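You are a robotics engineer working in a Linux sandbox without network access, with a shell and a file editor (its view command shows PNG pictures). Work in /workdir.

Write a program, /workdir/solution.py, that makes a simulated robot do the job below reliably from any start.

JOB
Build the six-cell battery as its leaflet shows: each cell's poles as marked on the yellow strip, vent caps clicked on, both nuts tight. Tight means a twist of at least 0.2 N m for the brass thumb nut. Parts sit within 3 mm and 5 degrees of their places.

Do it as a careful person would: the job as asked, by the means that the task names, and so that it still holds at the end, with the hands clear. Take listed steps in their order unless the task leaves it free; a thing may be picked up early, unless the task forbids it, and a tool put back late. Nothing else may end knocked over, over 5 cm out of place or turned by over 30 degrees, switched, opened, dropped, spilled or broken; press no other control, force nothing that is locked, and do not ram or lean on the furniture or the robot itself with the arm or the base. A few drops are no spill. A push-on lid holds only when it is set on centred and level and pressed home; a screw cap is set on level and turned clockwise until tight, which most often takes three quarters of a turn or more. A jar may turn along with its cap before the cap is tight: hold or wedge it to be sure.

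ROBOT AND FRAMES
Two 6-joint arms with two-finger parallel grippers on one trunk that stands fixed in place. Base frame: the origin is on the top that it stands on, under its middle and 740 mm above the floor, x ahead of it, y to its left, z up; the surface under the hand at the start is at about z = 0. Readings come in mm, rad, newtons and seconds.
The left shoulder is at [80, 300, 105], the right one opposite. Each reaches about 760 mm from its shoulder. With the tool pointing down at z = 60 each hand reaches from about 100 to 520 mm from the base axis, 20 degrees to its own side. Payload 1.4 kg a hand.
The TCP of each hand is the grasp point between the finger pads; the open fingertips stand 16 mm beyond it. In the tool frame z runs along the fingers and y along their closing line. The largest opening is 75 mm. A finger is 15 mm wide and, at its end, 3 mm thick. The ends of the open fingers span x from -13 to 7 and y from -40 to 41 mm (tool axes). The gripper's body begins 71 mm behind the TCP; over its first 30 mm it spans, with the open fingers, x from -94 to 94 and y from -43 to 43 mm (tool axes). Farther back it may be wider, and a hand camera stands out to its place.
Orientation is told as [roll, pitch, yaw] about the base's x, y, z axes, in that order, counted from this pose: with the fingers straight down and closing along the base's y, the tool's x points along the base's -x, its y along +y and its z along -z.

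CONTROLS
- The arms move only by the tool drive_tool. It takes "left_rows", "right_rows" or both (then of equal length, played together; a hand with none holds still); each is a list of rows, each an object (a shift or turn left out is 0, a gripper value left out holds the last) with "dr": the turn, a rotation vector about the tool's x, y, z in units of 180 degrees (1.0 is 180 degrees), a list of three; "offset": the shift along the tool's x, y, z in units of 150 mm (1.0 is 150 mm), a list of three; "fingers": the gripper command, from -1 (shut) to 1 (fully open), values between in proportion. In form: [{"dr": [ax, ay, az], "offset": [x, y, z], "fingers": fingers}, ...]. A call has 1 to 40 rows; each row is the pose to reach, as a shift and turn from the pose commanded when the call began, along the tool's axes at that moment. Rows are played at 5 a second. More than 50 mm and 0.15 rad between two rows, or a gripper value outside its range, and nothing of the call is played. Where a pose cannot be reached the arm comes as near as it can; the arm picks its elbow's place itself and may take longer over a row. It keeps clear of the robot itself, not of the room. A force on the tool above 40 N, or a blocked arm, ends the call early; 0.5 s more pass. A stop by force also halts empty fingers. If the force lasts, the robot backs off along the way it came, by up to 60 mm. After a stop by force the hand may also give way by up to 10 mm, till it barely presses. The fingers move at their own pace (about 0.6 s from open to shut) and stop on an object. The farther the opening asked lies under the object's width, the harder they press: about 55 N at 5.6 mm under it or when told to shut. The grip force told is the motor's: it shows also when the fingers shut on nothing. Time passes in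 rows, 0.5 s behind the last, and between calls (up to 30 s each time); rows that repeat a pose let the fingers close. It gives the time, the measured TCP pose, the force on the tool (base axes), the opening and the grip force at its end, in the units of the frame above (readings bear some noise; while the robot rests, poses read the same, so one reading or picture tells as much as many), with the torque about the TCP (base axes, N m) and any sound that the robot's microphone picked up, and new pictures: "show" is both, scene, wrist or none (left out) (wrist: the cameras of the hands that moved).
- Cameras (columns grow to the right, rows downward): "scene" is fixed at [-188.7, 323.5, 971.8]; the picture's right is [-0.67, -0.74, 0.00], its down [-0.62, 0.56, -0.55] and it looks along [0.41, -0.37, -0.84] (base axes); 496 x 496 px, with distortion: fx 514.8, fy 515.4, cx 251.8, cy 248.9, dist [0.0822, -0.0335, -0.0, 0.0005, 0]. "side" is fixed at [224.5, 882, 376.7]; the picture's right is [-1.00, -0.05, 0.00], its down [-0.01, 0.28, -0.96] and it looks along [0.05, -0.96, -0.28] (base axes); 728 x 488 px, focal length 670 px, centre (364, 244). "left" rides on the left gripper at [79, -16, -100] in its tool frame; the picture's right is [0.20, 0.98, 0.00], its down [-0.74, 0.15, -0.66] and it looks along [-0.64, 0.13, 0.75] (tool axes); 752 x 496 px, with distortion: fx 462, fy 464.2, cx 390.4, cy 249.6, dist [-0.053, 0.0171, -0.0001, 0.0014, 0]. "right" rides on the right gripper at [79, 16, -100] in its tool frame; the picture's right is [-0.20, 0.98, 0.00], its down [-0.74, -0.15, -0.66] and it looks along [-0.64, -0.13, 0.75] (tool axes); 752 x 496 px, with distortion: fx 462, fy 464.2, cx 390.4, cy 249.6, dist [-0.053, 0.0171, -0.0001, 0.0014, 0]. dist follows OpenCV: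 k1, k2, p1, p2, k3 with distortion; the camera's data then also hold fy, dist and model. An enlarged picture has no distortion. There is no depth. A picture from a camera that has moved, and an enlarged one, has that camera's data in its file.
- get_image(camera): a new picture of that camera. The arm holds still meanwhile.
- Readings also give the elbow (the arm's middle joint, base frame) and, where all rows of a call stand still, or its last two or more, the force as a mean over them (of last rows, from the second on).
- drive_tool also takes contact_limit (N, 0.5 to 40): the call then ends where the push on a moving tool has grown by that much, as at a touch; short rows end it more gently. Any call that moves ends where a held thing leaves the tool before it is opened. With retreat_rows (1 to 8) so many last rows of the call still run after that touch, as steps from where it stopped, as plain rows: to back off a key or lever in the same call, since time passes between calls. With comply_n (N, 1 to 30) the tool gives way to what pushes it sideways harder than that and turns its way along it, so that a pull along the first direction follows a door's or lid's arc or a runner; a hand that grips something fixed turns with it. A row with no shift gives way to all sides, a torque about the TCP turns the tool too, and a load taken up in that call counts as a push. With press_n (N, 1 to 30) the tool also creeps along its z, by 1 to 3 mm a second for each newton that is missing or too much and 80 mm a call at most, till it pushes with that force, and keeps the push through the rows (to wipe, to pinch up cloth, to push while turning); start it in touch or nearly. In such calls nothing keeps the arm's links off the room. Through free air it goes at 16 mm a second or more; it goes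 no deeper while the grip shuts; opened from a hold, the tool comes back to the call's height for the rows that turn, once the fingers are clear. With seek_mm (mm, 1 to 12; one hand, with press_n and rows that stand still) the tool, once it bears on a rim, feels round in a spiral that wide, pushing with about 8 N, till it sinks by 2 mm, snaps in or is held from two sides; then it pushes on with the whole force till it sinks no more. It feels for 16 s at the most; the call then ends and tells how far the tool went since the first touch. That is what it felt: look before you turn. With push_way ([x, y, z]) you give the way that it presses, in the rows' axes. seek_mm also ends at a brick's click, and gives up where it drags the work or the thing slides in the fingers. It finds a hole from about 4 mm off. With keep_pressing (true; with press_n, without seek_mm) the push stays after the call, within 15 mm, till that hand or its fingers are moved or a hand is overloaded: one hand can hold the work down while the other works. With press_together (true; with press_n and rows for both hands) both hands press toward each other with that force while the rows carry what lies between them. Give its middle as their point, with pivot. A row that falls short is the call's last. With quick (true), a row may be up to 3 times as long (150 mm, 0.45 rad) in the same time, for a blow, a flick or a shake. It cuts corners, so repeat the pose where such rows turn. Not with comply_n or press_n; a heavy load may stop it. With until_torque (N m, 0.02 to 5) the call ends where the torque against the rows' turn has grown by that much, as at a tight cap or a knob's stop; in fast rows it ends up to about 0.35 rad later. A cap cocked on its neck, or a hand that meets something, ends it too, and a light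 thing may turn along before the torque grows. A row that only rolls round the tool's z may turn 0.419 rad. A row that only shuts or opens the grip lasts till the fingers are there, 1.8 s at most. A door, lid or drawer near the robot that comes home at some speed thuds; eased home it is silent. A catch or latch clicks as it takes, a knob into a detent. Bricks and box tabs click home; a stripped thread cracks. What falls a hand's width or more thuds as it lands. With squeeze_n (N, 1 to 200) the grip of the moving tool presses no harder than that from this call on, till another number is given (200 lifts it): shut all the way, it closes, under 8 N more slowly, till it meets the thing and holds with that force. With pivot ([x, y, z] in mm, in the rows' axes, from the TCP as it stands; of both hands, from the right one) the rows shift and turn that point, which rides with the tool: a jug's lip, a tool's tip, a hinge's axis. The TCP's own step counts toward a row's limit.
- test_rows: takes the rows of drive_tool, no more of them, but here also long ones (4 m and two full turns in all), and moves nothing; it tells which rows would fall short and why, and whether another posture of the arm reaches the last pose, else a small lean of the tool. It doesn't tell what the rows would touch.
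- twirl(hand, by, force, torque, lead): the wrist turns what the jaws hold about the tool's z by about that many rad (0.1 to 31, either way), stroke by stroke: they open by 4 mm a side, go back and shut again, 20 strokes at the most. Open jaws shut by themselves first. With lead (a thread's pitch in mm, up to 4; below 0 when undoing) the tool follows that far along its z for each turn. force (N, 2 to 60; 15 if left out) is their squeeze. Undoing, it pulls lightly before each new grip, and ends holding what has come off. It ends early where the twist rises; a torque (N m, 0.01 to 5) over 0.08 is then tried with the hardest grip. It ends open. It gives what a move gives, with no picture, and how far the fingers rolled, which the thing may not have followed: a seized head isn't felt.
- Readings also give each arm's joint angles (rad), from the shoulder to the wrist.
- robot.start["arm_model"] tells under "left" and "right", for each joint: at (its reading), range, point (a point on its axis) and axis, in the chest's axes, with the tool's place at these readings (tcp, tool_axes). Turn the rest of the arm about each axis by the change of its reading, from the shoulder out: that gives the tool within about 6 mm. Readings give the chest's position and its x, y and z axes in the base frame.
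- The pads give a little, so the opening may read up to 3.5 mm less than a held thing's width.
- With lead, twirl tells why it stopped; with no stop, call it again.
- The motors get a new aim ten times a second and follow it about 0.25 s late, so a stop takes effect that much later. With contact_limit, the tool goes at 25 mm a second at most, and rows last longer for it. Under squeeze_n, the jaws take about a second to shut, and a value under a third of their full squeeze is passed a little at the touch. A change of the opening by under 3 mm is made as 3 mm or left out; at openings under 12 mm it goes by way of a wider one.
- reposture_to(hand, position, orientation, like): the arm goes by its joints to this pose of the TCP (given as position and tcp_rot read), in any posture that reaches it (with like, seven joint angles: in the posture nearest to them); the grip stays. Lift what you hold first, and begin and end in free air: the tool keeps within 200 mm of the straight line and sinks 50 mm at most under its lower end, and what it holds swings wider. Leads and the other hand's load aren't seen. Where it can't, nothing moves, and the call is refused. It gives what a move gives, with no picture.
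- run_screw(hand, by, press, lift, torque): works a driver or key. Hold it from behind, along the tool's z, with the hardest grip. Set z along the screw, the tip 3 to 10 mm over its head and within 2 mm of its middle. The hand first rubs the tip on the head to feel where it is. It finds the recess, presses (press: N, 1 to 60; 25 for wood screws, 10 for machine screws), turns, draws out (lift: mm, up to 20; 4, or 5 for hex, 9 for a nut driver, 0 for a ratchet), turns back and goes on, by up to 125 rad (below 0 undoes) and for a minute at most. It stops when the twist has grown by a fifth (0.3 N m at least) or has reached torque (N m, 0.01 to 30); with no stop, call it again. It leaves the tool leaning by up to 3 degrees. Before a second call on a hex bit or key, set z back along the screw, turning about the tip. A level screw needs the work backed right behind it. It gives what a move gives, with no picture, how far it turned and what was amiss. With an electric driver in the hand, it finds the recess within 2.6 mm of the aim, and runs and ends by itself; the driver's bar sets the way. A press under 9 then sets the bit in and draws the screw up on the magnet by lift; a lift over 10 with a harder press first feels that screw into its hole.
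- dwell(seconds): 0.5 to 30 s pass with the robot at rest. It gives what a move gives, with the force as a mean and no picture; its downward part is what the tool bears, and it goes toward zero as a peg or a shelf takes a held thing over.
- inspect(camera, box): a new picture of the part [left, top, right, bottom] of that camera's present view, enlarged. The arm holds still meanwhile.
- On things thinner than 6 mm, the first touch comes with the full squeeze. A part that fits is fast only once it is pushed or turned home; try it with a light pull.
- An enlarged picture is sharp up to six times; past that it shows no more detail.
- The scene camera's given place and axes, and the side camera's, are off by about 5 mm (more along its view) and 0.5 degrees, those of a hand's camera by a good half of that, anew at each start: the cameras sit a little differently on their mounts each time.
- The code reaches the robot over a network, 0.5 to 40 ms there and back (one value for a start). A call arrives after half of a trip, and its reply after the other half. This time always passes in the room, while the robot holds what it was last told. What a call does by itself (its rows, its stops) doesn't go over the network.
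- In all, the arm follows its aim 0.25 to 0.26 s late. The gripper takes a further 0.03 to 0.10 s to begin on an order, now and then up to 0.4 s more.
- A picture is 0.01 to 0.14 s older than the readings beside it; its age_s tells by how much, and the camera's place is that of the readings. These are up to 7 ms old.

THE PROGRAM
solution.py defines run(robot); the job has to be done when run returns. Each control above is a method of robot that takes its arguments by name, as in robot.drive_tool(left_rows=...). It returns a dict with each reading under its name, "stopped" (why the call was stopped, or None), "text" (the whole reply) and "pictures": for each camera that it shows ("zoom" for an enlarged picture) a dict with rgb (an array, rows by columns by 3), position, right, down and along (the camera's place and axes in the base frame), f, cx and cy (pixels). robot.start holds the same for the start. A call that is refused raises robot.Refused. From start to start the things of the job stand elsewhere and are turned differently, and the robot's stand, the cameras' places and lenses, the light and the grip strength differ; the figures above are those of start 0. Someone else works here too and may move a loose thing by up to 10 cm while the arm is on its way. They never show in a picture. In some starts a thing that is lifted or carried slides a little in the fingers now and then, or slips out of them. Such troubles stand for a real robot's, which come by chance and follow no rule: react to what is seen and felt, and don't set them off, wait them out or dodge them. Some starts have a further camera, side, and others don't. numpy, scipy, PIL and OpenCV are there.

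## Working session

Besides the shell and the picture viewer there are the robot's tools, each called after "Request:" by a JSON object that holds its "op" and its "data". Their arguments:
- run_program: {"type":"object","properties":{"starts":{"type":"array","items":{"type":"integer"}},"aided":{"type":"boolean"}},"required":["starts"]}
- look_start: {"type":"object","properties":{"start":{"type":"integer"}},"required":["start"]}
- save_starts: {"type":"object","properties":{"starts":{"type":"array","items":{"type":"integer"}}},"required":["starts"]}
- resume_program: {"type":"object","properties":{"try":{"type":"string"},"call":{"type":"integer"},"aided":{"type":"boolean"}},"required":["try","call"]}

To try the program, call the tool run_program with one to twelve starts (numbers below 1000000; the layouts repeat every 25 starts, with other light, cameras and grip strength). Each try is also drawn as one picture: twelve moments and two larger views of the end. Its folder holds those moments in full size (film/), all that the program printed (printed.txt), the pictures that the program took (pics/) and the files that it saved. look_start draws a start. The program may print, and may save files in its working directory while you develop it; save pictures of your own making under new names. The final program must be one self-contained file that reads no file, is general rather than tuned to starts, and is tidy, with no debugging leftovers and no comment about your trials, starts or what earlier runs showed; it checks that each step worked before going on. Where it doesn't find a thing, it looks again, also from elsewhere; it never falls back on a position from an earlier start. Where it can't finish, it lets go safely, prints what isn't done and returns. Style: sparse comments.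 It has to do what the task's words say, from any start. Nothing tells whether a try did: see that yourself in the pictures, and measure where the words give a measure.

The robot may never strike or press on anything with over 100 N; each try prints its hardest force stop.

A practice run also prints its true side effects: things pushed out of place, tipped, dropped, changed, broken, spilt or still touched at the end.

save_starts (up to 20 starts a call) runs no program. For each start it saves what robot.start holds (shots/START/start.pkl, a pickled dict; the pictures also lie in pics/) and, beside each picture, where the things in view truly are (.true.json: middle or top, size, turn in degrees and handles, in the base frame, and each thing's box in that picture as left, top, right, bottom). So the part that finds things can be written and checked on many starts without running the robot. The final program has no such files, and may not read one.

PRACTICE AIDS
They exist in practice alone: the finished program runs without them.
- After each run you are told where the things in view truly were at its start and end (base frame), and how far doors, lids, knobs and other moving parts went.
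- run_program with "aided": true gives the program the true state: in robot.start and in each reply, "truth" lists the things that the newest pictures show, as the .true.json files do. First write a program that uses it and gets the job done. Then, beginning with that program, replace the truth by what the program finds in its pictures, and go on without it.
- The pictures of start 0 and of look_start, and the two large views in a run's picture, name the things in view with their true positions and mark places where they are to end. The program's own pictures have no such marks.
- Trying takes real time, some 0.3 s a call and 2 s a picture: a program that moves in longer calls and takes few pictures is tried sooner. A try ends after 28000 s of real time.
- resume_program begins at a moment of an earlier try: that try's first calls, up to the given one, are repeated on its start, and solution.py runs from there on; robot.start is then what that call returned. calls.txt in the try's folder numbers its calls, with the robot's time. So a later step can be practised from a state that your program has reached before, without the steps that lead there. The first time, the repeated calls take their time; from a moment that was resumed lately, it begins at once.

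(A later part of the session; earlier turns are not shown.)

```bash
cd /workdir && cat src/40_belief.py src/50_arm.py src/60_world.py
```

```text
# ---------------------------------------------------------------- what is believed, and how firmly

class Guess:
    """A pose, and how a nudge of it follows from the belief's unknowns."""

    def __init__(self, T, A):
        self.T, self.A = T, A

    def __matmul__(self, other):
        if isinstance(other, Guess):
            return Guess(self.T @ other.T, adjoint(inv(other.T)) @ self.A + other.A)
        return Guess(self.T @ other, adjoint(inv(other)) @ self.A)

    def inv(self):
        return Guess(inv(self.T), -adjoint(self.T) @ self.A)


class Belief:
    """A Kalman filter over the cameras' places, the arms' errors and the parts' poses."""
    SIZE = 300

    def __init__(self):
        self.P, self.unknowns, self.free = np.zeros((self.SIZE, self.SIZE)), [], list(range(self.SIZE))

    def cov(self, guess):
        return guess.A @ self.P @ guess.A.T

    def learn(self, guess, shift, info, blur):
        """Takes in a fit that was made under the guess's covariance plus blur."""
        gain = self.P @ guess.A.T
        S = guess.A @ gain + blur
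        step = gain @ np.linalg.solve(S, shift)
        self.P -= gain @ np.linalg.solve(np.eye(len(S)) + info @ S, info) @ gain.T
        self.P = (self.P + self.P.T) / 2
        for unknown in self.unknowns:
            unknown.shift(step[unknown.at])

    def measure(self, guess, miss, noise):
        """Takes in a direct reading of what the guess's rows stand for."""
        S, info = self.cov(guess) + 1e-6 * np.eye(len(miss)), np.diag(np.asarray(noise, float) ** -2)
        self.learn(guess, S @ np.linalg.solve(S + np.linalg.inv(info), miss), info, 1e-6 * np.eye(len(miss)))


class Numbers:
    def __init__(self, belief, cov):
        self.belief, self.value = belief, np.zeros(len(cov))
        self.at, belief.free = belief.free[:len(cov)], belief.free[len(cov):]
        self.A = np.eye(belief.SIZE)[self.at]
        belief.unknowns.append(self)
        self.loosen(cov)

    def shift(self, step):
        self.value = self.value + step

    def loosen(self, cov):
        self.belief.P[np.ix_(self.at, self.at)] += cov

    def fade(self, keep):
        self.belief.P[self.at] *= keep
        self.belief.P[:, self.at] *= keep
        self.value = self.value * keep

    def drop(self):
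        self.fade(0)
        self.belief.unknowns.remove(self)
        self.belief.free = self.belief.free + self.at


class Frame(Numbers):
    def __init__(self, belief, T, cov):
        super().__init__(belief, cov)
        self.T = T

    def shift(self, step):
        self.T = self.T @ nudge(step)

    def guess(self):
        return Guess(self.T, self.A)

    def become(self, guess):
        P = self.belief.P
        P[self.at] = guess.A @ P
        P[:, self.at] = P @ guess.A.T
        self.T = pose(guess.T[:3, 3], square(guess.T[:3, :3]))

    def restart(self, T, cov):
        self.fade(0)
        self.loosen(cov)
        self.T = T


# ---------------------------------------------------------------- one arm

PARK = np.array([0, -0.9, 2.1, 1.3, 0, 0])


class Arm:
    """Where an arm truly is, as learnt from pictures, and how far its joints trail their commands."""
    STIFF = np.array([80, 80, 80, 10, 10, 10]) * 1000.0
    SLACK = spread(0.5, 0.15)
    MIDDLE = np.array([0, 0.2, 1.3, 1.1, 0, 0])

    def __init__(self, belief, start, name):
        self.name, self.side = name, 1 if name == 'left' else -1
        self.chain = Chain(start['arm_model'][name], start['chest position'])
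        self.stand = Frame(belief, pose(self.chain.base), spread((6, 6, 3), (0.7, 0.7, 0.3)))
        self.bend = Numbers(belief, np.diag(np.r_[0.008, 0.008, 0.008, 0.04, 0.04, 0.05, [0.004] * 6] ** 2))
        self.tip = Frame(belief, np.eye(4), spread((0.4, 0.4, 1), 0.15))
        self.slack = Frame(belief, np.eye(4), self.SLACK)
        self.mount = Frame(belief, camera_mount(self.side), spread(2.6, 0.25))
        self.body = hand_balls(self.side)
        self.band = np.array([6, 15, 14, 13, 11, 10]) * 1e-3
        self.bias = np.zeros(6)
        self.q, self.held, self.opening, self.gripped = None, None, 75.0, 0.0
        self.read(start)
        self.aimed, self.rest, self.perched = self.q.copy(), PARK, [PARK]

    def read(self, reply):
        get = lambda key: reply[f'{self.name}_{key}']
        roll, pitch, yaw = get('tcp_rot')
        q = self.chain.solve(pose(get('position'), spin(2, yaw) @ spin(1, pitch) @ spin(0, roll) @ DOWN))[0]
        rough = self.chain.joints(get('joint angles'))
        q = q if abs(q - rough).max() < 0.02 else rough
        if self.q is not None and abs(q - self.q).max() > 2e-4:
            keep = np.exp(-norm(q - self.q) / 0.6 - 0.15)
            self.slack.fade(keep)
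            self.slack.T = nudge(keep * nudge_of(self.slack.T))
            self.slack.loosen((1 - keep ** 2) * self.SLACK)
        self.q, self.width = q, get('grip_width')
        self.force, self.torque = np.array(get('wrist_force')), np.array(get('wrist_torque'))

    def bent(self, q):
        return self.bend.value[:6] + self.bend.value[6:] * (q - self.MIDDLE)

    def links(self, q):
        points, T = self.chain.links(q + self.bent(q))
        stand = self.stand.T @ pose(-self.chain.base)
        return move(stand, points), stand @ T @ self.tip.T @ self.slack.T

    def where(self, q=None):
        return self.links(self.q if q is None else q)[1]

    def solve(self, T):
        q, room = self.chain.solve(pose(self.chain.base) @ inv(self.stand.T) @ T @ inv(self.tip.T @ self.slack.T))
        inside = self.chain.room(q)
        q = q - self.bent(q)
        return q, np.minimum(self.chain.room(q), np.where(room < inside, room, 9))

    def guess(self):
        q = self.q + self.bent(self.q)
        J = self.chain.jacobian(q)
        joints = Guess(self.chain.tool(q), np.c_[J, J * (self.q - self.MIDDLE)] @ self.bend.A)
        return self.stand.guess() @ pose(-self.chain.base) @ joints @ self.tip.guess() @ self.slack.guess()

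    def camera(self):
        return self.guess() @ self.mount.guess()

    def balls(self, q, opening):
        """Balls that fill the hand and then the arm, for each row of joint angles: middles and radii."""
        q = np.atleast_2d(q)
        points, T = self.links(q)
        hand = np.vstack([FINGER_BALLS, FINGER_BALLS * (1, -1, 1, 1), self.body])
        spreading = np.repeat([Y, -Y, 0 * Y], [len(FINGER_BALLS), len(FINGER_BALLS), len(self.body)], 0)
        shoulder, elbow, wrist, knuckle = points[:, :, None]
        ahead = lambda a: (spin(2, q[:, 0]) @ spin(1, a) @ -X)[:, None]
        crank, motor = elbow + 60 * ahead(q[:, 1] + q[:, 2]), ahead(q[:, 1:4].sum(1))
        t = np.linspace(0, 1, 6)[:, None]
        parts = [carry(T, hand[:, :3] + np.reshape(opening, (-1, 1, 1)) / 2 * spreading), knuckle + 62 * motor,
                 (2 * knuckle + wrist) / 3 + 35 * motor, crank + t * (wrist - crank), shoulder + t * (elbow - shoulder)]
        return np.concatenate(parts, 1), np.r_[hand[:, 3], 39, 40, 46, 40, 38, 38, 38, 43, 45, 38, 35, 35, 38, 44]

    def strain(self, q, force, point=np.zeros(3)):
        """How far the commands must lead the joints for a force (N, base axes) at a point of the tool."""
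        local = self.chain.tool(q)[:3, :3].T @ force
        return self.chain.jacobian(q).T @ np.r_[local, np.cross(point, local)] / self.STIFF

    def sag(self, q):
        if self.held is None:
            return self.bias
        return self.bias + self.strain(q, Z * WEIGHT[self.held.kind], move(self.held.T, self.held.shape.middle))

    def commands(self, Q):
        """Commands that lead a run of joint angles by each joint's friction."""
        lead, rows = np.clip(self.aimed - self.q - self.sag(self.q), -self.band, self.band), []
        for before, q in zip([self.q, *Q], Q):
            lead = np.clip(lead + 4 * (q - before), -self.band, self.band)
            rows.append(q + self.sag(q) + lead)
        return np.array(rows)

    def learn_friction(self, moved):
        way = np.sign(moved) * (abs(moved) > 0.003)
        miss = np.clip(self.aimed - self.q - self.sag(self.q) - way * self.band, -0.012, 0.012) * abs(way)
        self.bias = self.bias + 0.3 * miss
        self.band = np.clip(self.band + 0.12 * way * miss, 0.003, 0.03)

    def rows(self, C):
        here = inv(self.chain.tool(self.aimed))
        steps = [nudge_of(here @ T) for T in self.chain.tool(C)]
        fingers = float(np.clip(self.opening / 37.5 - 1, -1, 1))
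        return [dict(offset=(s[:3] / 150).tolist(), dr=(s[3:] / np.pi).tolist(), fingers=fingers) for s in steps]

    def lengths(self, Q):
        """The way along rows of joint angles, counted in rows at full speed."""
        T = self.chain.tool(Q)
        cos = (np.einsum('nij,nij->n', T[1:, :3, :3], T[:-1, :3, :3]) - 1) / 2
        mm, rad = norm(np.diff(T[:, :3, 3], axis=0)), np.arccos(np.clip(cos, -1, 1))
        return np.r_[0, np.cumsum(np.maximum.reduce([mm / 42, rad / 0.13, abs(np.diff(Q, axis=0)).max(1) / 0.17]))]

    def dense(self, Q, step):
        Q = np.vstack([np.linspace(a, b, 6, endpoint=False) for a, b in zip(Q, Q[1:])] + [Q[-1]])
        s = self.lengths(Q)
        return between(np.linspace(0, s[-1], 2 + int(s[-1] / step)), s, Q)

    def paced(self, Q, speed):
        """A path from here, cut into rows, gentle at both ends."""
        Q = self.dense(np.vstack([self.q, Q]), 0.05)
        s = self.lengths(Q)
        for n in range(2, 999):
            steps = np.minimum(np.minimum(0.3 * np.arange(1, n + 1), 0.1 * 1.8 ** np.arange(n)[::-1]), speed)
            if steps.sum() >= s[-1]:
                return between(np.cumsum(steps) * s[-1] / steps.sum(), s, Q)

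    def playable(self, C):
        """Commands with rows put in where a step is too long."""
        C = np.vstack([self.aimed, C])
        counts = 1 + (np.diff(self.lengths(C)) / 1.12).astype(int)
        return np.vstack([np.linspace(a, b, n + 1)[1:] for a, b, n in zip(C, C[1:], counts)])

    def levelled(self, Q):
        """A path with the wrist turned so that the held part stays as upright as at its ends."""
        v = spin(2, Q[:, 5]) @ (DOWN @ self.held.T[:3, 2])
        pitch = np.pi - np.arctan2(v[:, 0], norm(v[:, 1:])) - Q[:, 1] - Q[:, 2]
        level = np.clip(np.c_[pitch, np.arctan2(v[:, 1], v[:, 2])], self.chain.low[3:5] + 0.05, self.chain.high[3:5] - 0.05)
        ends = (Q[:, 3:5] - level)[[0, -1]]
        return np.c_[Q[:, :3], level + np.linspace(*ends, len(Q)), Q[:, 5]]

    def column(self, parts, grasps, rises):
        """Joint angles that hold parts at heights over their poses, leaning outward as little as reach demands.

        Returns the angles and the leans (inf: out of reach), by part and height."""
        T = np.repeat((parts @ grasps)[:, None], len(rises), 1)
        T[..., 2, 3] += rises
        pivot = parts[:, None, :3, 3] + np.outer(rises, Z)
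        out = T[..., :3, 3] - T[..., :3, :3] @ self.chain.TIP - self.chain.base
        facing = spin(2, np.arctan2(out[..., 1], out[..., 0]))
        Q, leans = np.zeros(T.shape[:2] + (6,)), np.full(T.shape[:2], np.inf)
        for angle in np.r_[0:12:1.5, 12:50:3] * DEG:
            left = np.isinf(leans)
            if left.any():
                R, Tl = facing[left] @ turn(-Y * angle) @ facing[left].swapaxes(1, 2), T[left]
                Tl[:, :3, 3] -= pivot[left]
                Tl[:, :3] = R @ Tl[:, :3]
                Tl[:, :3, 3] += pivot[left]
                Q[left], room = self.solve(Tl)
                leans[left] = np.where(room > 0.035, angle, np.inf)
        return Q, leans


# ---------------------------------------------------------------- the table and what stands on it

COUNT = dict(leaflet=1, carrier=1, cell=6, cover=1, link=5, cap=6, nut=2)
WEIGHT = dict(cell=1.5, cover=0.8, link=0.2, cap=0.02, nut=0.5)
# To find a part: its telling stuff, the least area of that (mm2), turns to try, how far to look round it, in what steps.
CLUES = dict(leaflet=(PAPER, 9000, np.arange(-24, 25, 8), (70, 130), 14), carrier=(BLUE, 2500, np.arange(0, 180, 8), (100, 20), 10),
             cell=(RED, 120, np.arange(0, 360, 20), (8, 8), 4), cover=(BLACK, 450, np.arange(0, 180, 9), (30, 6), 6),
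             link=(ORANGE, 90, np.arange(0, 180, 15), (5, 5), 2.5), cap=(YELLOW, 60, [0], (4, 4), 2),
             nut=(BRASS, 100, [0], (8, 8), 2))


def corners(box):
    return np.array([(x, y, z) for x in box[[0, 3]] for y in box[[1, 4]] for z in box[[2, 5]]])


def resting(mm, deg):
    return spread((*np.broadcast_to(mm, 2), 0.05), (0.05, 0.05, deg))


class Thing(Frame):
    """A part. Its pose counts from its holder: a hand, another part, or (None) the table."""

    def __init__(self, belief, kind, T, cov):
        super().__init__(belief, T, cov)
        self.kind, self.shape, self.holder, self.lost, self.fit = kind, SHAPES[kind], None, False, None
        self.failures = self.moves = 0

    def guess(self):
        return super().guess() if self.holder is None else self.holder.guess() @ super().guess()

    def where(self):
        return self.T if self.holder is None else self.holder.where() @ self.T

    def pass_to(self, holder):
        self.become(self.guess() if holder is None else holder.guess().inv() @ self.guess())
        self.holder = holder


class Floor:
    """Which squares of the table have been seen bare, or covered by something that is no part."""
    STEP, ORIGIN = 10.0, np.array([-90.0, -900])

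    def __init__(self):
        self.grid = np.dstack([np.moveaxis(np.indices((88, 180)), 0, -1) * self.STEP + self.ORIGIN, np.zeros((88, 180))])
        self.votes, self.searched = np.zeros((88, 180)), np.zeros((2, 88, 180))
        self.lo, self.hi = np.array([-999, -440.0]), np.array([600, 440.0])
        self.survey()

    def at(self, layer, P):
        i = np.clip(np.rint((P[..., :2] - self.ORIGIN) / self.STEP), 0, np.array(layer.shape) - 1).astype(int)
        return layer[i[..., 0], i[..., 1]]

    def inside(self, mm):
        return ((self.grid[..., :2] > self.lo + mm) & (self.grid[..., :2] < self.hi - mm)).all(-1)

    def near(self, thing, mm):
        P = move(inv(thing.where()), self.grid)[..., :2]
        return norm(np.maximum(abs(P - thing.shape.middle[:2]) - (thing.shape.hi - thing.shape.lo)[:2] / 2, 0)) < mm

    def take(self, view, eye, unhidden):
        P = move(inv(eye), self.grid)
        uv, coarse = view.pixels(P), norm(P) / view.focal[0]
        seen = (P[..., 2] > 30) & (view.at(unhidden, uv) > 0) & (norm(P) < 4 * eye[2, 3]) & (coarse < 6)
        t = tint(view.at(view.rgb, uv))
        wood = (abs(t[..., 0] - 0.225) < 0.06) & (abs(t[..., 1] - 0.47) < 0.115) & (t[..., 2] > -1.1)
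        self.votes = np.clip(self.votes + seen * np.where(wood, 1.5, -1), -2, 3)
        free = cv2.erode(unhidden, np.ones((15, 15)))
        for searched, height in zip(self.searched, (10, LID)):
            P = move(inv(eye), self.grid + height * Z)
            sharp = np.clip(1.9 - norm(P) / view.focal[0], 0, 1) * np.clip(2 * (eye[2, 3] - height) / norm(P), 0, 1)
            searched += (P[..., 2] > 30) * view.at(free, view.pixels(P)) * sharp

    def survey(self):
        """The table's bounds, beyond which walls may stand, and the heights to keep above."""
        bare = cv2.morphologyEx(np.uint8(self.votes > 0), cv2.MORPH_OPEN, np.ones((3, 3)))
        _, patch, stats, _ = cv2.connectedComponentsWithStats(cv2.dilate(bare, np.ones((7, 7))))
        bare = bare & (stats[patch, 4] > 500)
        if bare.sum() > 500:
            xs, ys = np.nonzero(bare.sum(1) > 7)[0], np.nonzero(bare.sum(0) > 7)[0]
            self.lo[1], self.hi = min(self.grid[0, ys[0], 1] - 4, -440), np.maximum(self.grid[xs[-1], ys[-1], :2] + 4, (600, 440))
        covered = np.uint8(self.inside(15) & (self.votes < 0) & (self.grid[..., 0] > 180))
        solid = cv2.morphologyEx(covered, cv2.MORPH_OPEN, np.ones((5, 5)))
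        self.height = np.where(solid, 100 + 20 * cv2.distanceTransform(solid, cv2.DIST_L2, 3), 0)
        self.apart = np.minimum(cv2.distanceTransform(1 - solid, cv2.DIST_L2, 5), 99) * self.STEP - 5
        self.height = cv2.dilate(self.height, np.ones((9, 9)))


class World:
    def __init__(self, belief):
        self.belief, self.things, self.floor = belief, [], Floor()
        self.strip, self.marks = 0.0, np.zeros((2, 6))

    def all(self, kind):
        return [t for t in self.things if t.kind == kind and not t.lost]

    def loose(self, kind):
        return [t for t in self.all(kind) if t.holder is None]

    def missing(self):
        return [kind for kind, count in COUNT.items() if len(self.all(kind)) < count]

    def shown(self):
        return [t for t in self.things if not t.lost and not getattr(t.holder, 'lost', False)]

    def forget(self, thing):
        thing.lost = True
        if thing.kind != 'carrier':
            self.things.remove(thing)
            thing.drop()

    def others(self, eye, but=None):
        return [(t.shape, inv(eye) @ t.where()) for t in self.shown() if t is not but]

    def fit(self, view, camera, thing, extra=0):
        eye = camera()
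        guess = eye.inv() @ thing.guess()
        far = norm(move(guess.T, thing.shape.key))
        blur = spread(far / 900, 0.08 + far / 3000)
        fit = Fit(view, thing.shape, guess.T, self.belief.cov(guess) + blur + extra, self.others(eye.T, thing))
        fit.guess, fit.blur, fit.good = guess, blur, fit.score > 0.52 and fit.count >= 20 and fit.surprise < 40
        return fit

    def accept(self, thing, fit):
        self.belief.learn(fit.guess, fit.shift, fit.info, fit.blur)
        thing.fit = fit

    def see(self, view, camera, most=9, wanted=()):
        """Fits the known things that show. Returns those that fitted and those that are plainly not there."""
        eye, sizes = inv(camera().T), {}
        for thing in self.shown():
            thing.fit = None
            uv = view.pixels(move(eye @ thing.where(), thing.shape.edges[::5, :3]))
            shows = view.at(view.clear, uv) > 0
            if shows.mean() > 0.1 and (thing.kind != 'leaflet' or view.fixed):
                sizes[thing] = norm(np.ptp(uv[shows], axis=0)) * (1.5 if thing.kind == 'carrier' else 1)
        chosen = sorted(sizes, key=lambda t: (t not in wanted, -sizes[t]))[:most]
        good, failed = [], []
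        for thing in sorted(chosen, key=lambda t: (t.kind == 'leaflet', -sizes[t])):
            if sizes[thing] > 14:
                fit = self.fit(view, camera, thing)
                (good if fit.good else failed).append(thing)
                if fit.good:
                    self.accept(thing, fit)
        gone = []
        for thing in failed:
            fit = self.fit(view, camera, thing)
            if not fit.good and fit.share > 0.3 and not isinstance(thing.holder, Thing):
                wider = resting(7, 8 if thing.shape.size < 100 else 3) if thing.holder is None else spread(3, 8)
                wide = self.fit(view, camera, thing, wider)
                if wide.good and wide.score > max(0.6, fit.score + 0.1):
                    thing.loosen(wider)
                    fit = wide
            if fit.good:
                self.accept(thing, fit)
                good.append(thing)
            elif fit.share > 0.5 and fit.score < 0.36 and sizes[thing] > 20:
                gone.append(thing)
        return good, gone

    def find(self, view, camera, kinds):
        """Looks for parts that aren't known yet, wherever their colour shows."""
        found = []
        for kind in kinds:
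            stuff, least = CLUES[kind][:2]
            weight = view.like(stuff)
            if kind in ('leaflet', 'carrier'):
                weight = cv2.morphologyEx(weight, cv2.MORPH_CLOSE, np.ones((5, 5)))
            for uv, area in sorted(zip(*view.spots(weight, 12)), key=lambda spot: -spot[1])[:14]:
                eye, ray = camera().T, view.rays(uv)
                down = -(eye[:3, :3] @ ray)[2]
                far = (eye[2, 3] - SHAPES[kind].key[2]) / max(down, 1e-3)
                place, area = move(eye, ray * far), area * (far / view.focal[0]) ** 2
                if down < 0.25 or far < 40 or area < least or norm(place[:2]) > 950 or place[0] > 740:
                    continue
                if kind != 'leaflet' and (far > 1.6 * view.focal[0] * (1 + SHAPES[kind].size / 40) or area > 25 * least):
                    continue
                hits = [shape.cast(inv(T)[:3, 3], ray[None] @ T[:3, :3], -1.5) for shape, T in self.others(eye)]
                if any(d[0] < far + (400 if s[0] == stuff else 8) for d, s in hits):
                    continue
                thing = self.try_out(view, camera, kind, place)
                if thing:
                    found.append(thing)
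                    if COUNT[kind] == 1:
                        break
        return found

    def try_out(self, view, camera, kind, place):
        shape, (yaws, reach, step) = SHAPES[kind], CLUES[kind][2:]
        eye = camera().T
        near = [(s, T) for s, T in self.others(eye) if norm(np.cross(unit(move(inv(eye), place)), move(T, s.middle))) < s.size + shape.size]
        shifts = np.mgrid[-reach[0]:reach[0] + 1:step, -reach[1]:reach[1] + 1:step].reshape(2, -1).T
        rest, tries = pose(R=turn(Y * 29 * DEG * (kind == 'leaflet'))), []
        for yaw in yaws:
            T = flat(0, 0, yaw * DEG)
            T[:2, 3] = (place - move(T @ rest, shape.key))[:2]
            line = Outline(view, shape, inv(eye) @ T @ rest, near, 100, cut=False)
            if len(line.P) > 15:
                uv, n, _ = line.project(view, inv(eye) @ T @ rest)
                spots = view.pixels(move(inv(eye) @ T, move(rest, line.P) + np.c_[shifts, 0 * shifts[:, 0]][:, None]))
                score = line.match(view, spots, n, max(1.5, 0.6 * step * view.focal[0] / norm(place - eye[:3, 3])))
                tries += [(score[i], T @ flat(*shifts[i]) @ rest) for i in np.argsort(-score)[:1 + (shape.size > 100)]]
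        cov = resting(1.2 * step, 0.6 * np.diff(yaws)[0] if len(yaws) > 1 else 0.1)
        if kind == 'leaflet':
            cov = adjoint(inv(rest)) @ (cov + spread(0, (0, 1, 0))) @ adjoint(inv(rest)).T
        thing, best = Thing(self.belief, kind, np.eye(4), cov), None
        tries = [T for score, T in sorted(tries, key=lambda t: -t[0])[:3 if shape.size > 100 else 2] if score > 0.4]
        while tries:
            thing.T = tries.pop(0)
            fit = self.fit(view, camera, thing)
            if fit.good and fit.share > 0.45 and fit.score > (best[0].score + 0.01 if best else 0.62):
                best = fit, thing.T
                if kind == 'carrier':
                    tries += [eye @ fit.T @ flat(k * PITCH, 0) for k in (-1, 1)]
        if best is None:
            return thing.drop()
        fit, thing.T = best
        self.accept(thing, fit)
        return self.enter(thing)

    def enter(self, thing):
        """Adds a newly found part; a known one that it overlaps must have been moved."""
        around = self.floor.near(thing, 15 + 0.6 * min(thing.shape.hi[2], 110))
        self.floor.votes[around] = np.maximum(self.floor.votes[around], 0)
        same = [t for t in self.things if t.kind == thing.kind]
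        if same and thing.kind == 'carrier':
            flip = flat(0, 0, np.pi * (same[0].T[:2, 0] @ thing.T[:2, 0] < 0))
            same[0].become(thing.guess() @ flip)
            same[0].lost, same[0].fit = False, thing.fit
            thing.drop()
            return same[0]
        stale = sorted((t for t in same if t.holder is None and t.fit is None), key=lambda t: norm(t.T[:2, 3] - thing.T[:2, 3]))
        if stale and (len(same) > COUNT[thing.kind] or norm(stale[0].T[:2, 3] - thing.T[:2, 3]) < 0.9 * min(thing.shape.hi - thing.shape.lo)):
            self.forget(stale[0])
        self.things.append(thing)
        return thing

    def map(self, view, eye):
        unhidden = view.clear.copy()
        for thing in self.shown():
            T, shape = inv(eye) @ thing.where(), thing.shape
            for box in shape.hull if thing.kind in ('carrier', 'cover') else [np.r_[shape.lo, shape.hi]]:
                view.hide(move(T, corners(box)), 3, unhidden)
        self.floor.take(view, eye, unhidden)
        self.floor.survey()

    def read_strip(self, view, eye, carrier):
        """Counts on which long side the yellow strip shows, and which of its marks are red."""
        ring = 7.6 * np.array([(1, 0, 1), (1, 0, -1), (-1, 0, 1), (-1, 0, -1)]) / 2 ** 0.5
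        xs = (np.arange(6) - 2.5) * PITCH
        for k, side in enumerate((-1, 1)):
            marks = np.c_[xs, np.full(6, 31.6 * side), np.full(6, 25.3)]
            P = move(inv(eye) @ carrier.where(), marks[:, None] + np.r_[ring, 16 * np.array([X, -X])])
            rays = unit(P).reshape(-1, 3)
            depth = np.min([s.cast(inv(T)[:3, 3], rays @ T[:3, :3])[0] for s, T in self.others(eye)], 0).reshape(6, 6)
            facing = -side * unit(P) @ (inv(eye) @ carrier.where())[:3, 1]
            uv = view.pixels(P)
            shows = (depth > norm(P) - 2) & (view.at(view.clear, uv) > 0) & (facing * view.focal[0] / norm(P) > 0.2)
            t = tint(view.at(view.rgb, uv))
            yellow = shows * np.clip((t[..., 1] - 0.5) * 4, -1, 1)
            self.strip -= side * yellow[:, 4:].sum()
            self.marks[k] += (shows * np.clip((t[..., 0] - 0.5) * 4, -1, 1))[:, :4].sum(1) * (yellow[:, 4:].sum() > 0)
```

```bash
cd /workdir && cat src/70_space.py src/80_rig.py
```

```text
# ---------------------------------------------------------------- keeping clear

class Trouble(Exception):
    """A step went wrong; the job can go on from a fresh look."""


def box_gaps(P, boxes):
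    d = np.maximum(boxes[:, :3] - P[:, None], P[:, None] - boxes[:, 3:])
    return (norm(np.maximum(d, 0)) + np.minimum(d.max(-1), 0)).min(1)


def ball_gaps(P, middles, radii):
    return (norm(P[:, None] - middles) - radii).min(1)


class Space:
    FAR, MARGIN, UPRIGHT = 40.0, 18.0, 26 * DEG

    def __init__(self, world, arms):
        self.world, self.arms = world, arms
        Q = np.random.default_rng(1).uniform((-2.2, -0.9, 0.6, 0.3, -0.5, -1.9), (2.2, 0.8, 2.3, 1.45, 0.5, 1.9), (20000, 6))
        T = arms[0].chain.tool(Q)
        lowest = carry(T, np.array([(0, 0, 16), (105, 0, -100), (-90, 0, -60)]))[..., 2].min(1)
        self.perches = Q[(lowest > 165) & (T[:, 2, 3] < 380) & (T[:, 2, 2] < -0.45) & ((T @ camera_mount(1))[:, 2, 2] < -0.55)]

    def gaps(self, arm, Q, opening, load=None, skip=None):
        """Gaps (mm) to the room and to each part, by row of joint angles. load: carried points in the tool's frame."""
        P, r = arm.balls(Q, opening)
        hand, big = len(r) - 14, np.nonzero(r[:-14] > 12.5)[0]
        own = np.concatenate([P[:, -6:], np.tile(arm.chain.base * (1, 1, 0.3), (len(P), 1, 1))], 1)
        found = [(norm(P[:, :hand, None] - own[:, None]) - r[:hand, None] - np.r_[r[-6:], 45]).min((1, 2)) + 12]
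        r = r + 4 * (r > 12.5)
        if load is not None:
            P, r = np.concatenate([P, carry(arm.where(np.atleast_2d(Q)), load)], 1), np.r_[r, np.zeros(load.shape[-2])]
        floor = self.world.floor
        walls = np.minimum(P[..., :2] - floor.lo, floor.hi - P[..., :2]).min(-1) - 8
        clutter = np.maximum(floor.at(floor.apart, P), P[..., 2] - floor.at(floor.height, P) + 99 * (floor.at(floor.height, P) == 0))
        found += [(a - r).min(1) for a in (P[..., 2] + 5 * (r < 5), walls, clutter)]

        def near(lo, hi, Pl, measure):
            gap = np.full(P.shape[:2], self.FAR)
            close = (np.maximum(lo - Pl, Pl - hi).max(-1) < r + self.FAR)
            if close.any():
                gap[close] = measure(Pl[close]) - np.broadcast_to(r, close.shape)[close]
            found.append(gap.min(1))

        other = self.arms[arm is self.arms[0]]
        middles, radii = other.balls(other.rest, other.opening)
        big = np.r_[0, len(FINGER_BALLS), big, hand:hand + 14]
        for middles, radii in ((middles[0, big], radii[big] + 15), (POLE_BALLS[:, :3], POLE_BALLS[:, 3] + 5)):
            near(middles.min(0) - 60, middles.max(0) + 60, P, lambda Pl: ball_gaps(Pl, middles, radii))
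        lo, hi = P.min((0, 1)) - 90, P.max((0, 1)) + 90
        for thing in self.world.things:
            T, shape = thing.where(), thing.shape
            middle, doubt = move(T, shape.middle), 10 * (thing.kind == 'leaflet')
            if thing is not skip and thing is not arm.held and np.maximum(lo - middle, middle - hi).max() < shape.size:
                near(shape.lo - doubt, shape.hi + doubt, move(inv(T), P), lambda Pl: box_gaps(Pl, shape.hull) - doubt)
        return np.minimum(np.array(found).T, self.FAR)

    def route(self, arm, goal):
        """A path of joint angles to the goal, high where it can be; None if there is none."""
        load = arm.held and move(arm.held.T, arm.held.shape.bulk)
        opening, wet = max(arm.opening, arm.width), arm.held and arm.held.kind == 'cell'
        ends = self.gaps(arm, np.array([arm.q, goal]), opening, load).min(1) - 1.5
        lowest = np.array([(0, 0, 16)]) if load is None else load
        rng, cruise = np.random.default_rng(2), 20 + (POST_TOP if self.world.all('carrier') else STUD_TOP)

        def lifted(q, back, fold):
            return np.clip(q + (0, -back, fold, -0.5 * fold, 0, 0), arm.chain.low + 0.05, arm.chain.high - 0.05)

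        def rated(nodes):
            Q = arm.dense(np.array([arm.q, *nodes, goal]), 0.3)
            Q = arm.levelled(Q) if wet else Q
            T, s = arm.where(Q), arm.lengths(Q)
            low = np.maximum(cruise - carry(T, lowest)[..., 2].min(1), 0)
            tipped = np.arccos(np.clip(T[:, 2, :3] @ arm.held.T[:3, 2], -1, 1)) if wet else 0 * s
            if tipped.max() > max(self.UPRIGHT, tipped[0] + 0.01, tipped[-1] + 0.01):
                return np.inf, Q, s
            return s[-1] + 20 * tipped.max() + 0.003 * low[1:] @ norm(np.diff(T[:, :2, 3], axis=0)), Q, s

        lifts = [(0.08, 0), (0.18, 0), (0.3, 0), (0.3, 0.25), (0.5, 0.3), (0.8, 0.7)]
        plain = [[]] + [[lifted(arm.q, *a), lifted(goal, *a)] for a in lifts]
        plain += [[lifted(q, *a)] for a in lifts for q in (arm.q, goal, (arm.q + goal) / 2)]
        for batch in range(4):
            ways = plain
            if batch:
                ways = [[lifted(arm.q, *rng.uniform(0, 0.3 * batch, 2) * (1, 0.6)) + rng.normal(0, 0.04 * batch, 6),
                         lifted((arm.q + goal) / 2, *rng.uniform(0, 0.4 * batch, 2)) + rng.normal(0, 0.12 * batch, 6),
                         lifted(goal, *rng.uniform(0, 0.3 * batch, 2) * (1, 0.6)) + rng.normal(0, 0.04 * batch, 6)] for _ in range(50)]
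            for cost, Q, s in sorted(map(rated, ways), key=lambda way: way[0]):
                need = np.minimum(np.minimum(ends[0] + 7 * s, ends[1] + 7 * (s[-1] - s)), self.MARGIN)
                if cost < np.inf and (arm.chain.room(Q[1:]) > min(0.01, arm.chain.room(arm.q))).all():
                    if (self.gaps(arm, Q, opening, load).min(1) >= need).all():
                        return Q

    def vantages(self, arm, frame, points, weights, facing=None):
        """High postures from which the hand's camera shows these points well, best first, each with what it shows."""
        Q = self.perches[(arm.chain.room(self.perches) > 0.05) & (norm(self.perches[:, None] - arm.perched).min(1) > 0.7)]
        eyes = arm.where(Q) @ arm.mount.T
        rays = points - eyes[:, None, :3, 3]
        P, far = rays @ eyes[:, :3, :3], norm(rays)
        shows = (P[..., 2] > 80) & (frame.at(frame.clear, frame.pixels(P) * 1.08 - 0.08 * frame.centre) > 0) & (far < 640)
        worth = shows * np.minimum(1, (330 / far) ** 1.5)
        if facing is not None:
            worth *= np.clip(-(rays * facing).sum(-1) / far, 0, 0.7)
        worth = worth @ weights * (1 - 0.04 * abs(Q - arm.q).max(1))
        order = np.argsort(-worth)[:150]
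        order = order[(self.gaps(arm, Q[order], arm.opening).min(1) > 35) & (worth[order] > 0)]
        return [(worth[i], Q[i], shows[i]) for i in order[:4]]


# ---------------------------------------------------------------- moving and looking

class Rig:
    JOINT_SETS = (np.arange(1, 64)[:, None] >> np.arange(6)) & 1
    LANDING, LEAST = np.array([2, 2.5, 2.5, 2.5, 2.5, 2.5]) * 1e-3, 0.003

    def __init__(self, robot):
        self.robot, self.belief, self.heard = robot, Belief(), ''
        self.arms = [Arm(self.belief, robot.start, name) for name in ('left', 'right')]
        self.world = World(self.belief)
        self.space = Space(self.world, self.arms)
        self.frames = {name: View(robot.start['pictures'][name], None) for name in ('scene', 'left', 'right')}
        self.woods = {name: view.wood for name, view in self.frames.items()}
        self.scene = Frame(self.belief, self.frames['scene'].given, spread((6, 6, 10), 0.7))

    def drive(self, arm, C, **options):
        C, self.heard = arm.playable(C), ''
        for rows in np.array_split(C, 1 + (len(C) - 1) // 40):
            reply = self.robot.drive_tool(**{arm.name + '_rows': arm.rows(rows)}, **options)
            arm.aimed, self.heard = rows[-1], self.heard + reply['text']
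            for each in self.arms:
                each.read(reply)
                if reply['stopped']:
                    each.aimed = each.q.copy()
            if reply['stopped']:
                raise Trouble(f'the {arm.name} arm was stopped: {reply["stopped"]}')
        if arm.held and arm.width < arm.gripped - 4:
            raise Trouble(f'the {arm.held.kind} left the fingers')

    def glide(self, arm, Q, speed=1.0, free=True):
        Q = arm.paced(Q, speed)
        self.drive(arm, arm.commands(np.vstack([Q, Q[-1]])))
        if free:
            arm.learn_friction(Q[-1] - Q[max(len(Q) - 4, 0)])

    def travel(self, arm, goal, speed=1.0, then=np.zeros((0, 6))):
        other = self.arms[arm is self.arms[0]]
        if abs(other.q - other.rest).max() > 0.1:
            rest, arm.rest = arm.rest, arm.q
            try:
                self.travel(other, other.rest)
            finally:
                arm.rest = rest
        Q = self.space.route(arm, goal)
        if Q is None:
            raise Trouble(f'no free way for the {arm.name} arm')
        self.glide(arm, np.vstack([Q, then]), speed)

    def fingers(self, arm, opening):
        rows = 1 + int(abs(opening - arm.width) / 25)
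        arm.opening = opening
        self.drive(arm, [arm.aimed] * rows)

    def settle(self, arm, goal, point, within, tries=12):
        """Brings a point of the tool to its goal. Joints stick and slip, so as few of them move as will do."""
        push = np.zeros(6)
        for left in range(tries, -1, -1):
            T, q = arm.where(), arm.q
            miss = np.r_[move(goal, point) - move(T, point), turn_of(goal @ inv(T))] / within
            if norm(miss) < 1 + 0.6 * (1 - left / max(tries, 1)) or not left:
                return norm(miss) < 1.6
            J = adjoint(pose(-T[:3, :3] @ point, T[:3, :3])) @ arm.chain.jacobian(q) / within[:, None]
            Js = J * self.JOINT_SETS[:, None]
            steps = np.linalg.solve(Js.swapaxes(1, 2) @ Js + 30 * np.eye(6), (miss @ Js)[..., None])[..., 0]
            steps = np.sign(steps) * np.maximum(abs(steps), self.LEAST) * self.JOINT_SETS
            steps = np.clip(steps, np.minimum(arm.chain.low + 0.02 - q, 0), np.maximum(arm.chain.high - 0.02 - q, 0))
            step = steps[np.argmin(norm(miss - steps @ J.T) ** 2 + self.JOINT_SETS @ (norm(J.T) * self.LANDING) ** 2)]
            way, rest = np.sign(step), q + arm.sag(q)
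            aim = np.where(way, rest + step + way * (arm.band + push), (rest + arm.aimed) / 2)
            aim = np.clip(aim, arm.chain.low + 0.002, arm.chain.high - 0.002)
            self.drive(arm, [aim + way * np.clip(0.009 - abs(step), 0, 1), aim])
            stuck = (way != 0) & (abs(arm.q - q) < 0.0015)
            push = np.where(stuck, push + 0.003, push * (way == 0))
            arm.learn_friction((arm.q - q) * abs(way))

    def picture(self, name, box=None):
        reply = self.robot.get_image(camera=name) if box is None else self.robot.inspect(camera=name, box=box)
        view = View(reply['pictures'][name if box is None else 'zoom'], self.woods[name], name == 'scene')
        if box is None:
            self.woods[name] = view.wood
        return view

    def hide_robot(self, view, eye, but=None):
        for arm in self.arms:
            if arm is not but:
                P, r = arm.balls(arm.q, arm.width)
                view.hide_balls(move(inv(eye), P[0]), r + 3 + 7 * (r > 12.5))
        view.hide_balls(move(inv(eye), POLE_BALLS[:, :3]), POLE_BALLS[:, 3] + 5)

    def hide_hand(self, view, arm):
        view.hide(np.array([(x, y, 100) for x in (-200, 200) for y in (35.5, 200)], float))
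        for side in (-1, 1):
            for piece in FINGER_PIECES:
                view.hide(move(inv(arm.mount.T), (piece + (0, arm.width / 2, 0)) * (1, side, 1)), 3)

    def take_in(self, view, camera, wanted=(), most=7, seek=True):
        """Updates the world by one picture, and returns the parts that fitted."""
        world = self.world
        good, gone = world.see(view, camera, most, wanted)
        for thing in gone:
            if thing.holder is None and thing.kind != 'leaflet':
                world.forget(thing)
                world.floor.searched[:, world.floor.near(thing, 110)] = 0
        if seek:
            kinds = [kind for kind in COUNT if kind in world.missing() or (COUNT[kind] > 1 and world.loose(kind))]
            good += world.find(view, camera, kinds)
            world.map(view, camera().T)
            for carrier in world.all('carrier'):
                if carrier.fit:
                    world.read_strip(view, camera().T, carrier)
        return good

    def look(self, arm, *wanted, most=7, seek=True):
        view = self.picture(arm.name)
        self.hide_hand(view, arm)
        self.hide_robot(view, arm.camera().T, arm)
        return self.take_in(view, arm.camera, wanted, most, seek)

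    def overlook(self, points, *wanted, detail=1.15):
        """Looks at these points through the scene camera, in enlarged parts of about that many pixels a millimetre."""
        frame, good = self.frames['scene'], []
        frame.clear[2:-2, 2:-2] = 1
        self.hide_robot(frame, self.scene.T)
        P = move(inv(self.scene.T), points)
        uv = frame.pixels(P)
        left = frame.at(frame.clear, uv) > 0
        while left.sum() > len(points) // 100:
            half = frame.size / 2 * min(1, frame.focal[0] / np.median(P[left, 2]) / detail)
            middles = np.clip(np.r_[uv[left][::1 + left.sum() // 300], [uv[left].mean(0)]][::-1], half, frame.size - half)
            inside = (abs(uv - middles[:, None]) < half - 0.1 * half * (abs(middles[:, None] - frame.size / 2) < frame.size / 2 - half - 1)).all(-1) & left
            best = inside.sum(1).argmax()
            if not inside[best].any():
                break
            view = self.picture('scene', [int(v) for v in np.r_[middles[best] - half, middles[best] + half]])
            self.hide_robot(view, self.scene.T)
            good += self.take_in(view, self.scene.guess, wanted, 30)
            left &= ~inside[best]
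        return good

    def view_from_above(self, arms, points, weights, facing=None):
        """Takes the best free hand over these points for a look; returns which of them it was to show."""
        options = [(worth * (1 - 0.15 * (abs(arm.q - arm.rest).max() < 0.1)), arm, q, shows) for arm in arms if not arm.held
                   for worth, q, shows in self.space.vantages(arm, self.frames[arm.name], points, weights, facing)]
        for _, arm, q, shows in sorted(options, key=lambda option: -option[0]):
            if self.space.route(arm, q) is not None:
                arm.opening = 40.0
                self.travel(arm, q)
                arm.perched = [q, *arm.perched[:8]]
                self.look(arm, most=10)
                return shows
        return np.ones(len(points), bool)

    def wake(self):
        """Lifts both hands clear, and finds how their cameras sit by the fingers in view."""
        for arm in self.arms:
            up = np.clip(arm.chain.solve(pose(25 * Z) @ arm.chain.tool(arm.q))[0], arm.chain.low + 0.03, arm.chain.high - 0.03)
            self.glide(arm, [up, np.r_[up[0], -0.1, 1.45, 1.3, 0, up[5]]])
            for opening, q in ((62.0, np.r_[0, -0.3, 1.6, 1.3, 0, 0]), (40.0, PARK)):
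                arm.opening = opening
                self.glide(arm, [q])
                view, guess, blur = self.picture(arm.name), arm.mount.guess().inv(), spread(0.1, 0.05)
                view.clear[412:] = 0
                fit = Fit(view, finger_shape(arm.width), guess.T, self.belief.cov(guess) + blur)
                if fit.score > 0.55:
                    self.belief.learn(guess, fit.shift, fit.info, blur)
            self.hide_hand(view, arm)
            self.frames[arm.name] = view

    def table(self):
        """Which squares of the table could hold a part."""
        floor = self.world.floor
        reach = np.min([norm(floor.grid[..., :2] - arm.chain.base[:2]) for arm in self.arms], 0)
        return floor.inside(-90) & (reach < 680) & (floor.grid[..., 0] > -50) & (floor.grid[..., 1] < 620)

    def explore(self, done, looks=16):
        """Looks about, from above and through the scene camera, till done() holds."""
        world, floor = self.world, self.world.floor
        tried = np.ones(floor.votes.shape)
        for n in range(looks):
            if done():
                return True
            tall = int('cell' in world.missing())
            apart = np.min([norm(floor.grid - t.where()[:3, 3]) for t in world.shown() if t.kind != 'leaflet'] + [200 + 0 * tried], 0)
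            weights = self.table() * tried * np.exp(-1.2 * floor.searched[tall] - np.maximum(apart - 100, 0) / 40)
            weights *= np.where((floor.votes < 0) & (floor.apart < 15), 0.2, 1) * np.where(floor.inside(0), 1, 0.3)
            for thing in world.shown():
                weights[floor.near(thing, 12)] = 0
            some = np.zeros(tried.shape, bool)
            some[n % 3::3, n // 3 % 3::3] = True
            some &= weights >= max(np.sort(weights[some])[-250], 1e-9)
            shown = np.zeros(some.shape, np.uint8)
            shown[some] = self.view_from_above(self.arms, floor.grid[some] + (10, LID)[tall] * Z, weights[some])
            tried *= np.where(cv2.dilate(shown, np.ones((3, 3))), 0.5, 1)
            if n % 5 == 2 and not done():
                self.overlook(floor.grid[self.table() & (apart < 190) & ((floor.searched[tall] < 1) | (n > 2))])
        return done()

    def survey(self):
        world = self.world
        self.wake()
        view = self.picture('scene')
        self.hide_robot(view, self.scene.T)
        self.take_in(view, self.scene.guess)
        self.overlook(world.floor.grid[self.table()])
        for arm in self.arms:
            seen = {}
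            for _ in range(3):
                marks = [(t, move(t.where(), (x, 0, 20))) for t in world.shown() if t.kind != 'leaflet'
                         for x in ((-130, -45, 45, 130) if t.kind == 'carrier' else [0])]
                if marks:
                    weights = np.array([(2 if t.kind in ('cell', 'carrier') else 1) * 0.5 ** seen.get(t, 0) for t, _ in marks])
                    self.view_from_above([arm], np.array([p for _, p in marks]), weights)
                    seen = {t: seen.get(t, 0) + (t.fit is not None) for t in world.shown()}
        self.explore(lambda: not {'carrier', 'cell'} & set(world.missing()))
```

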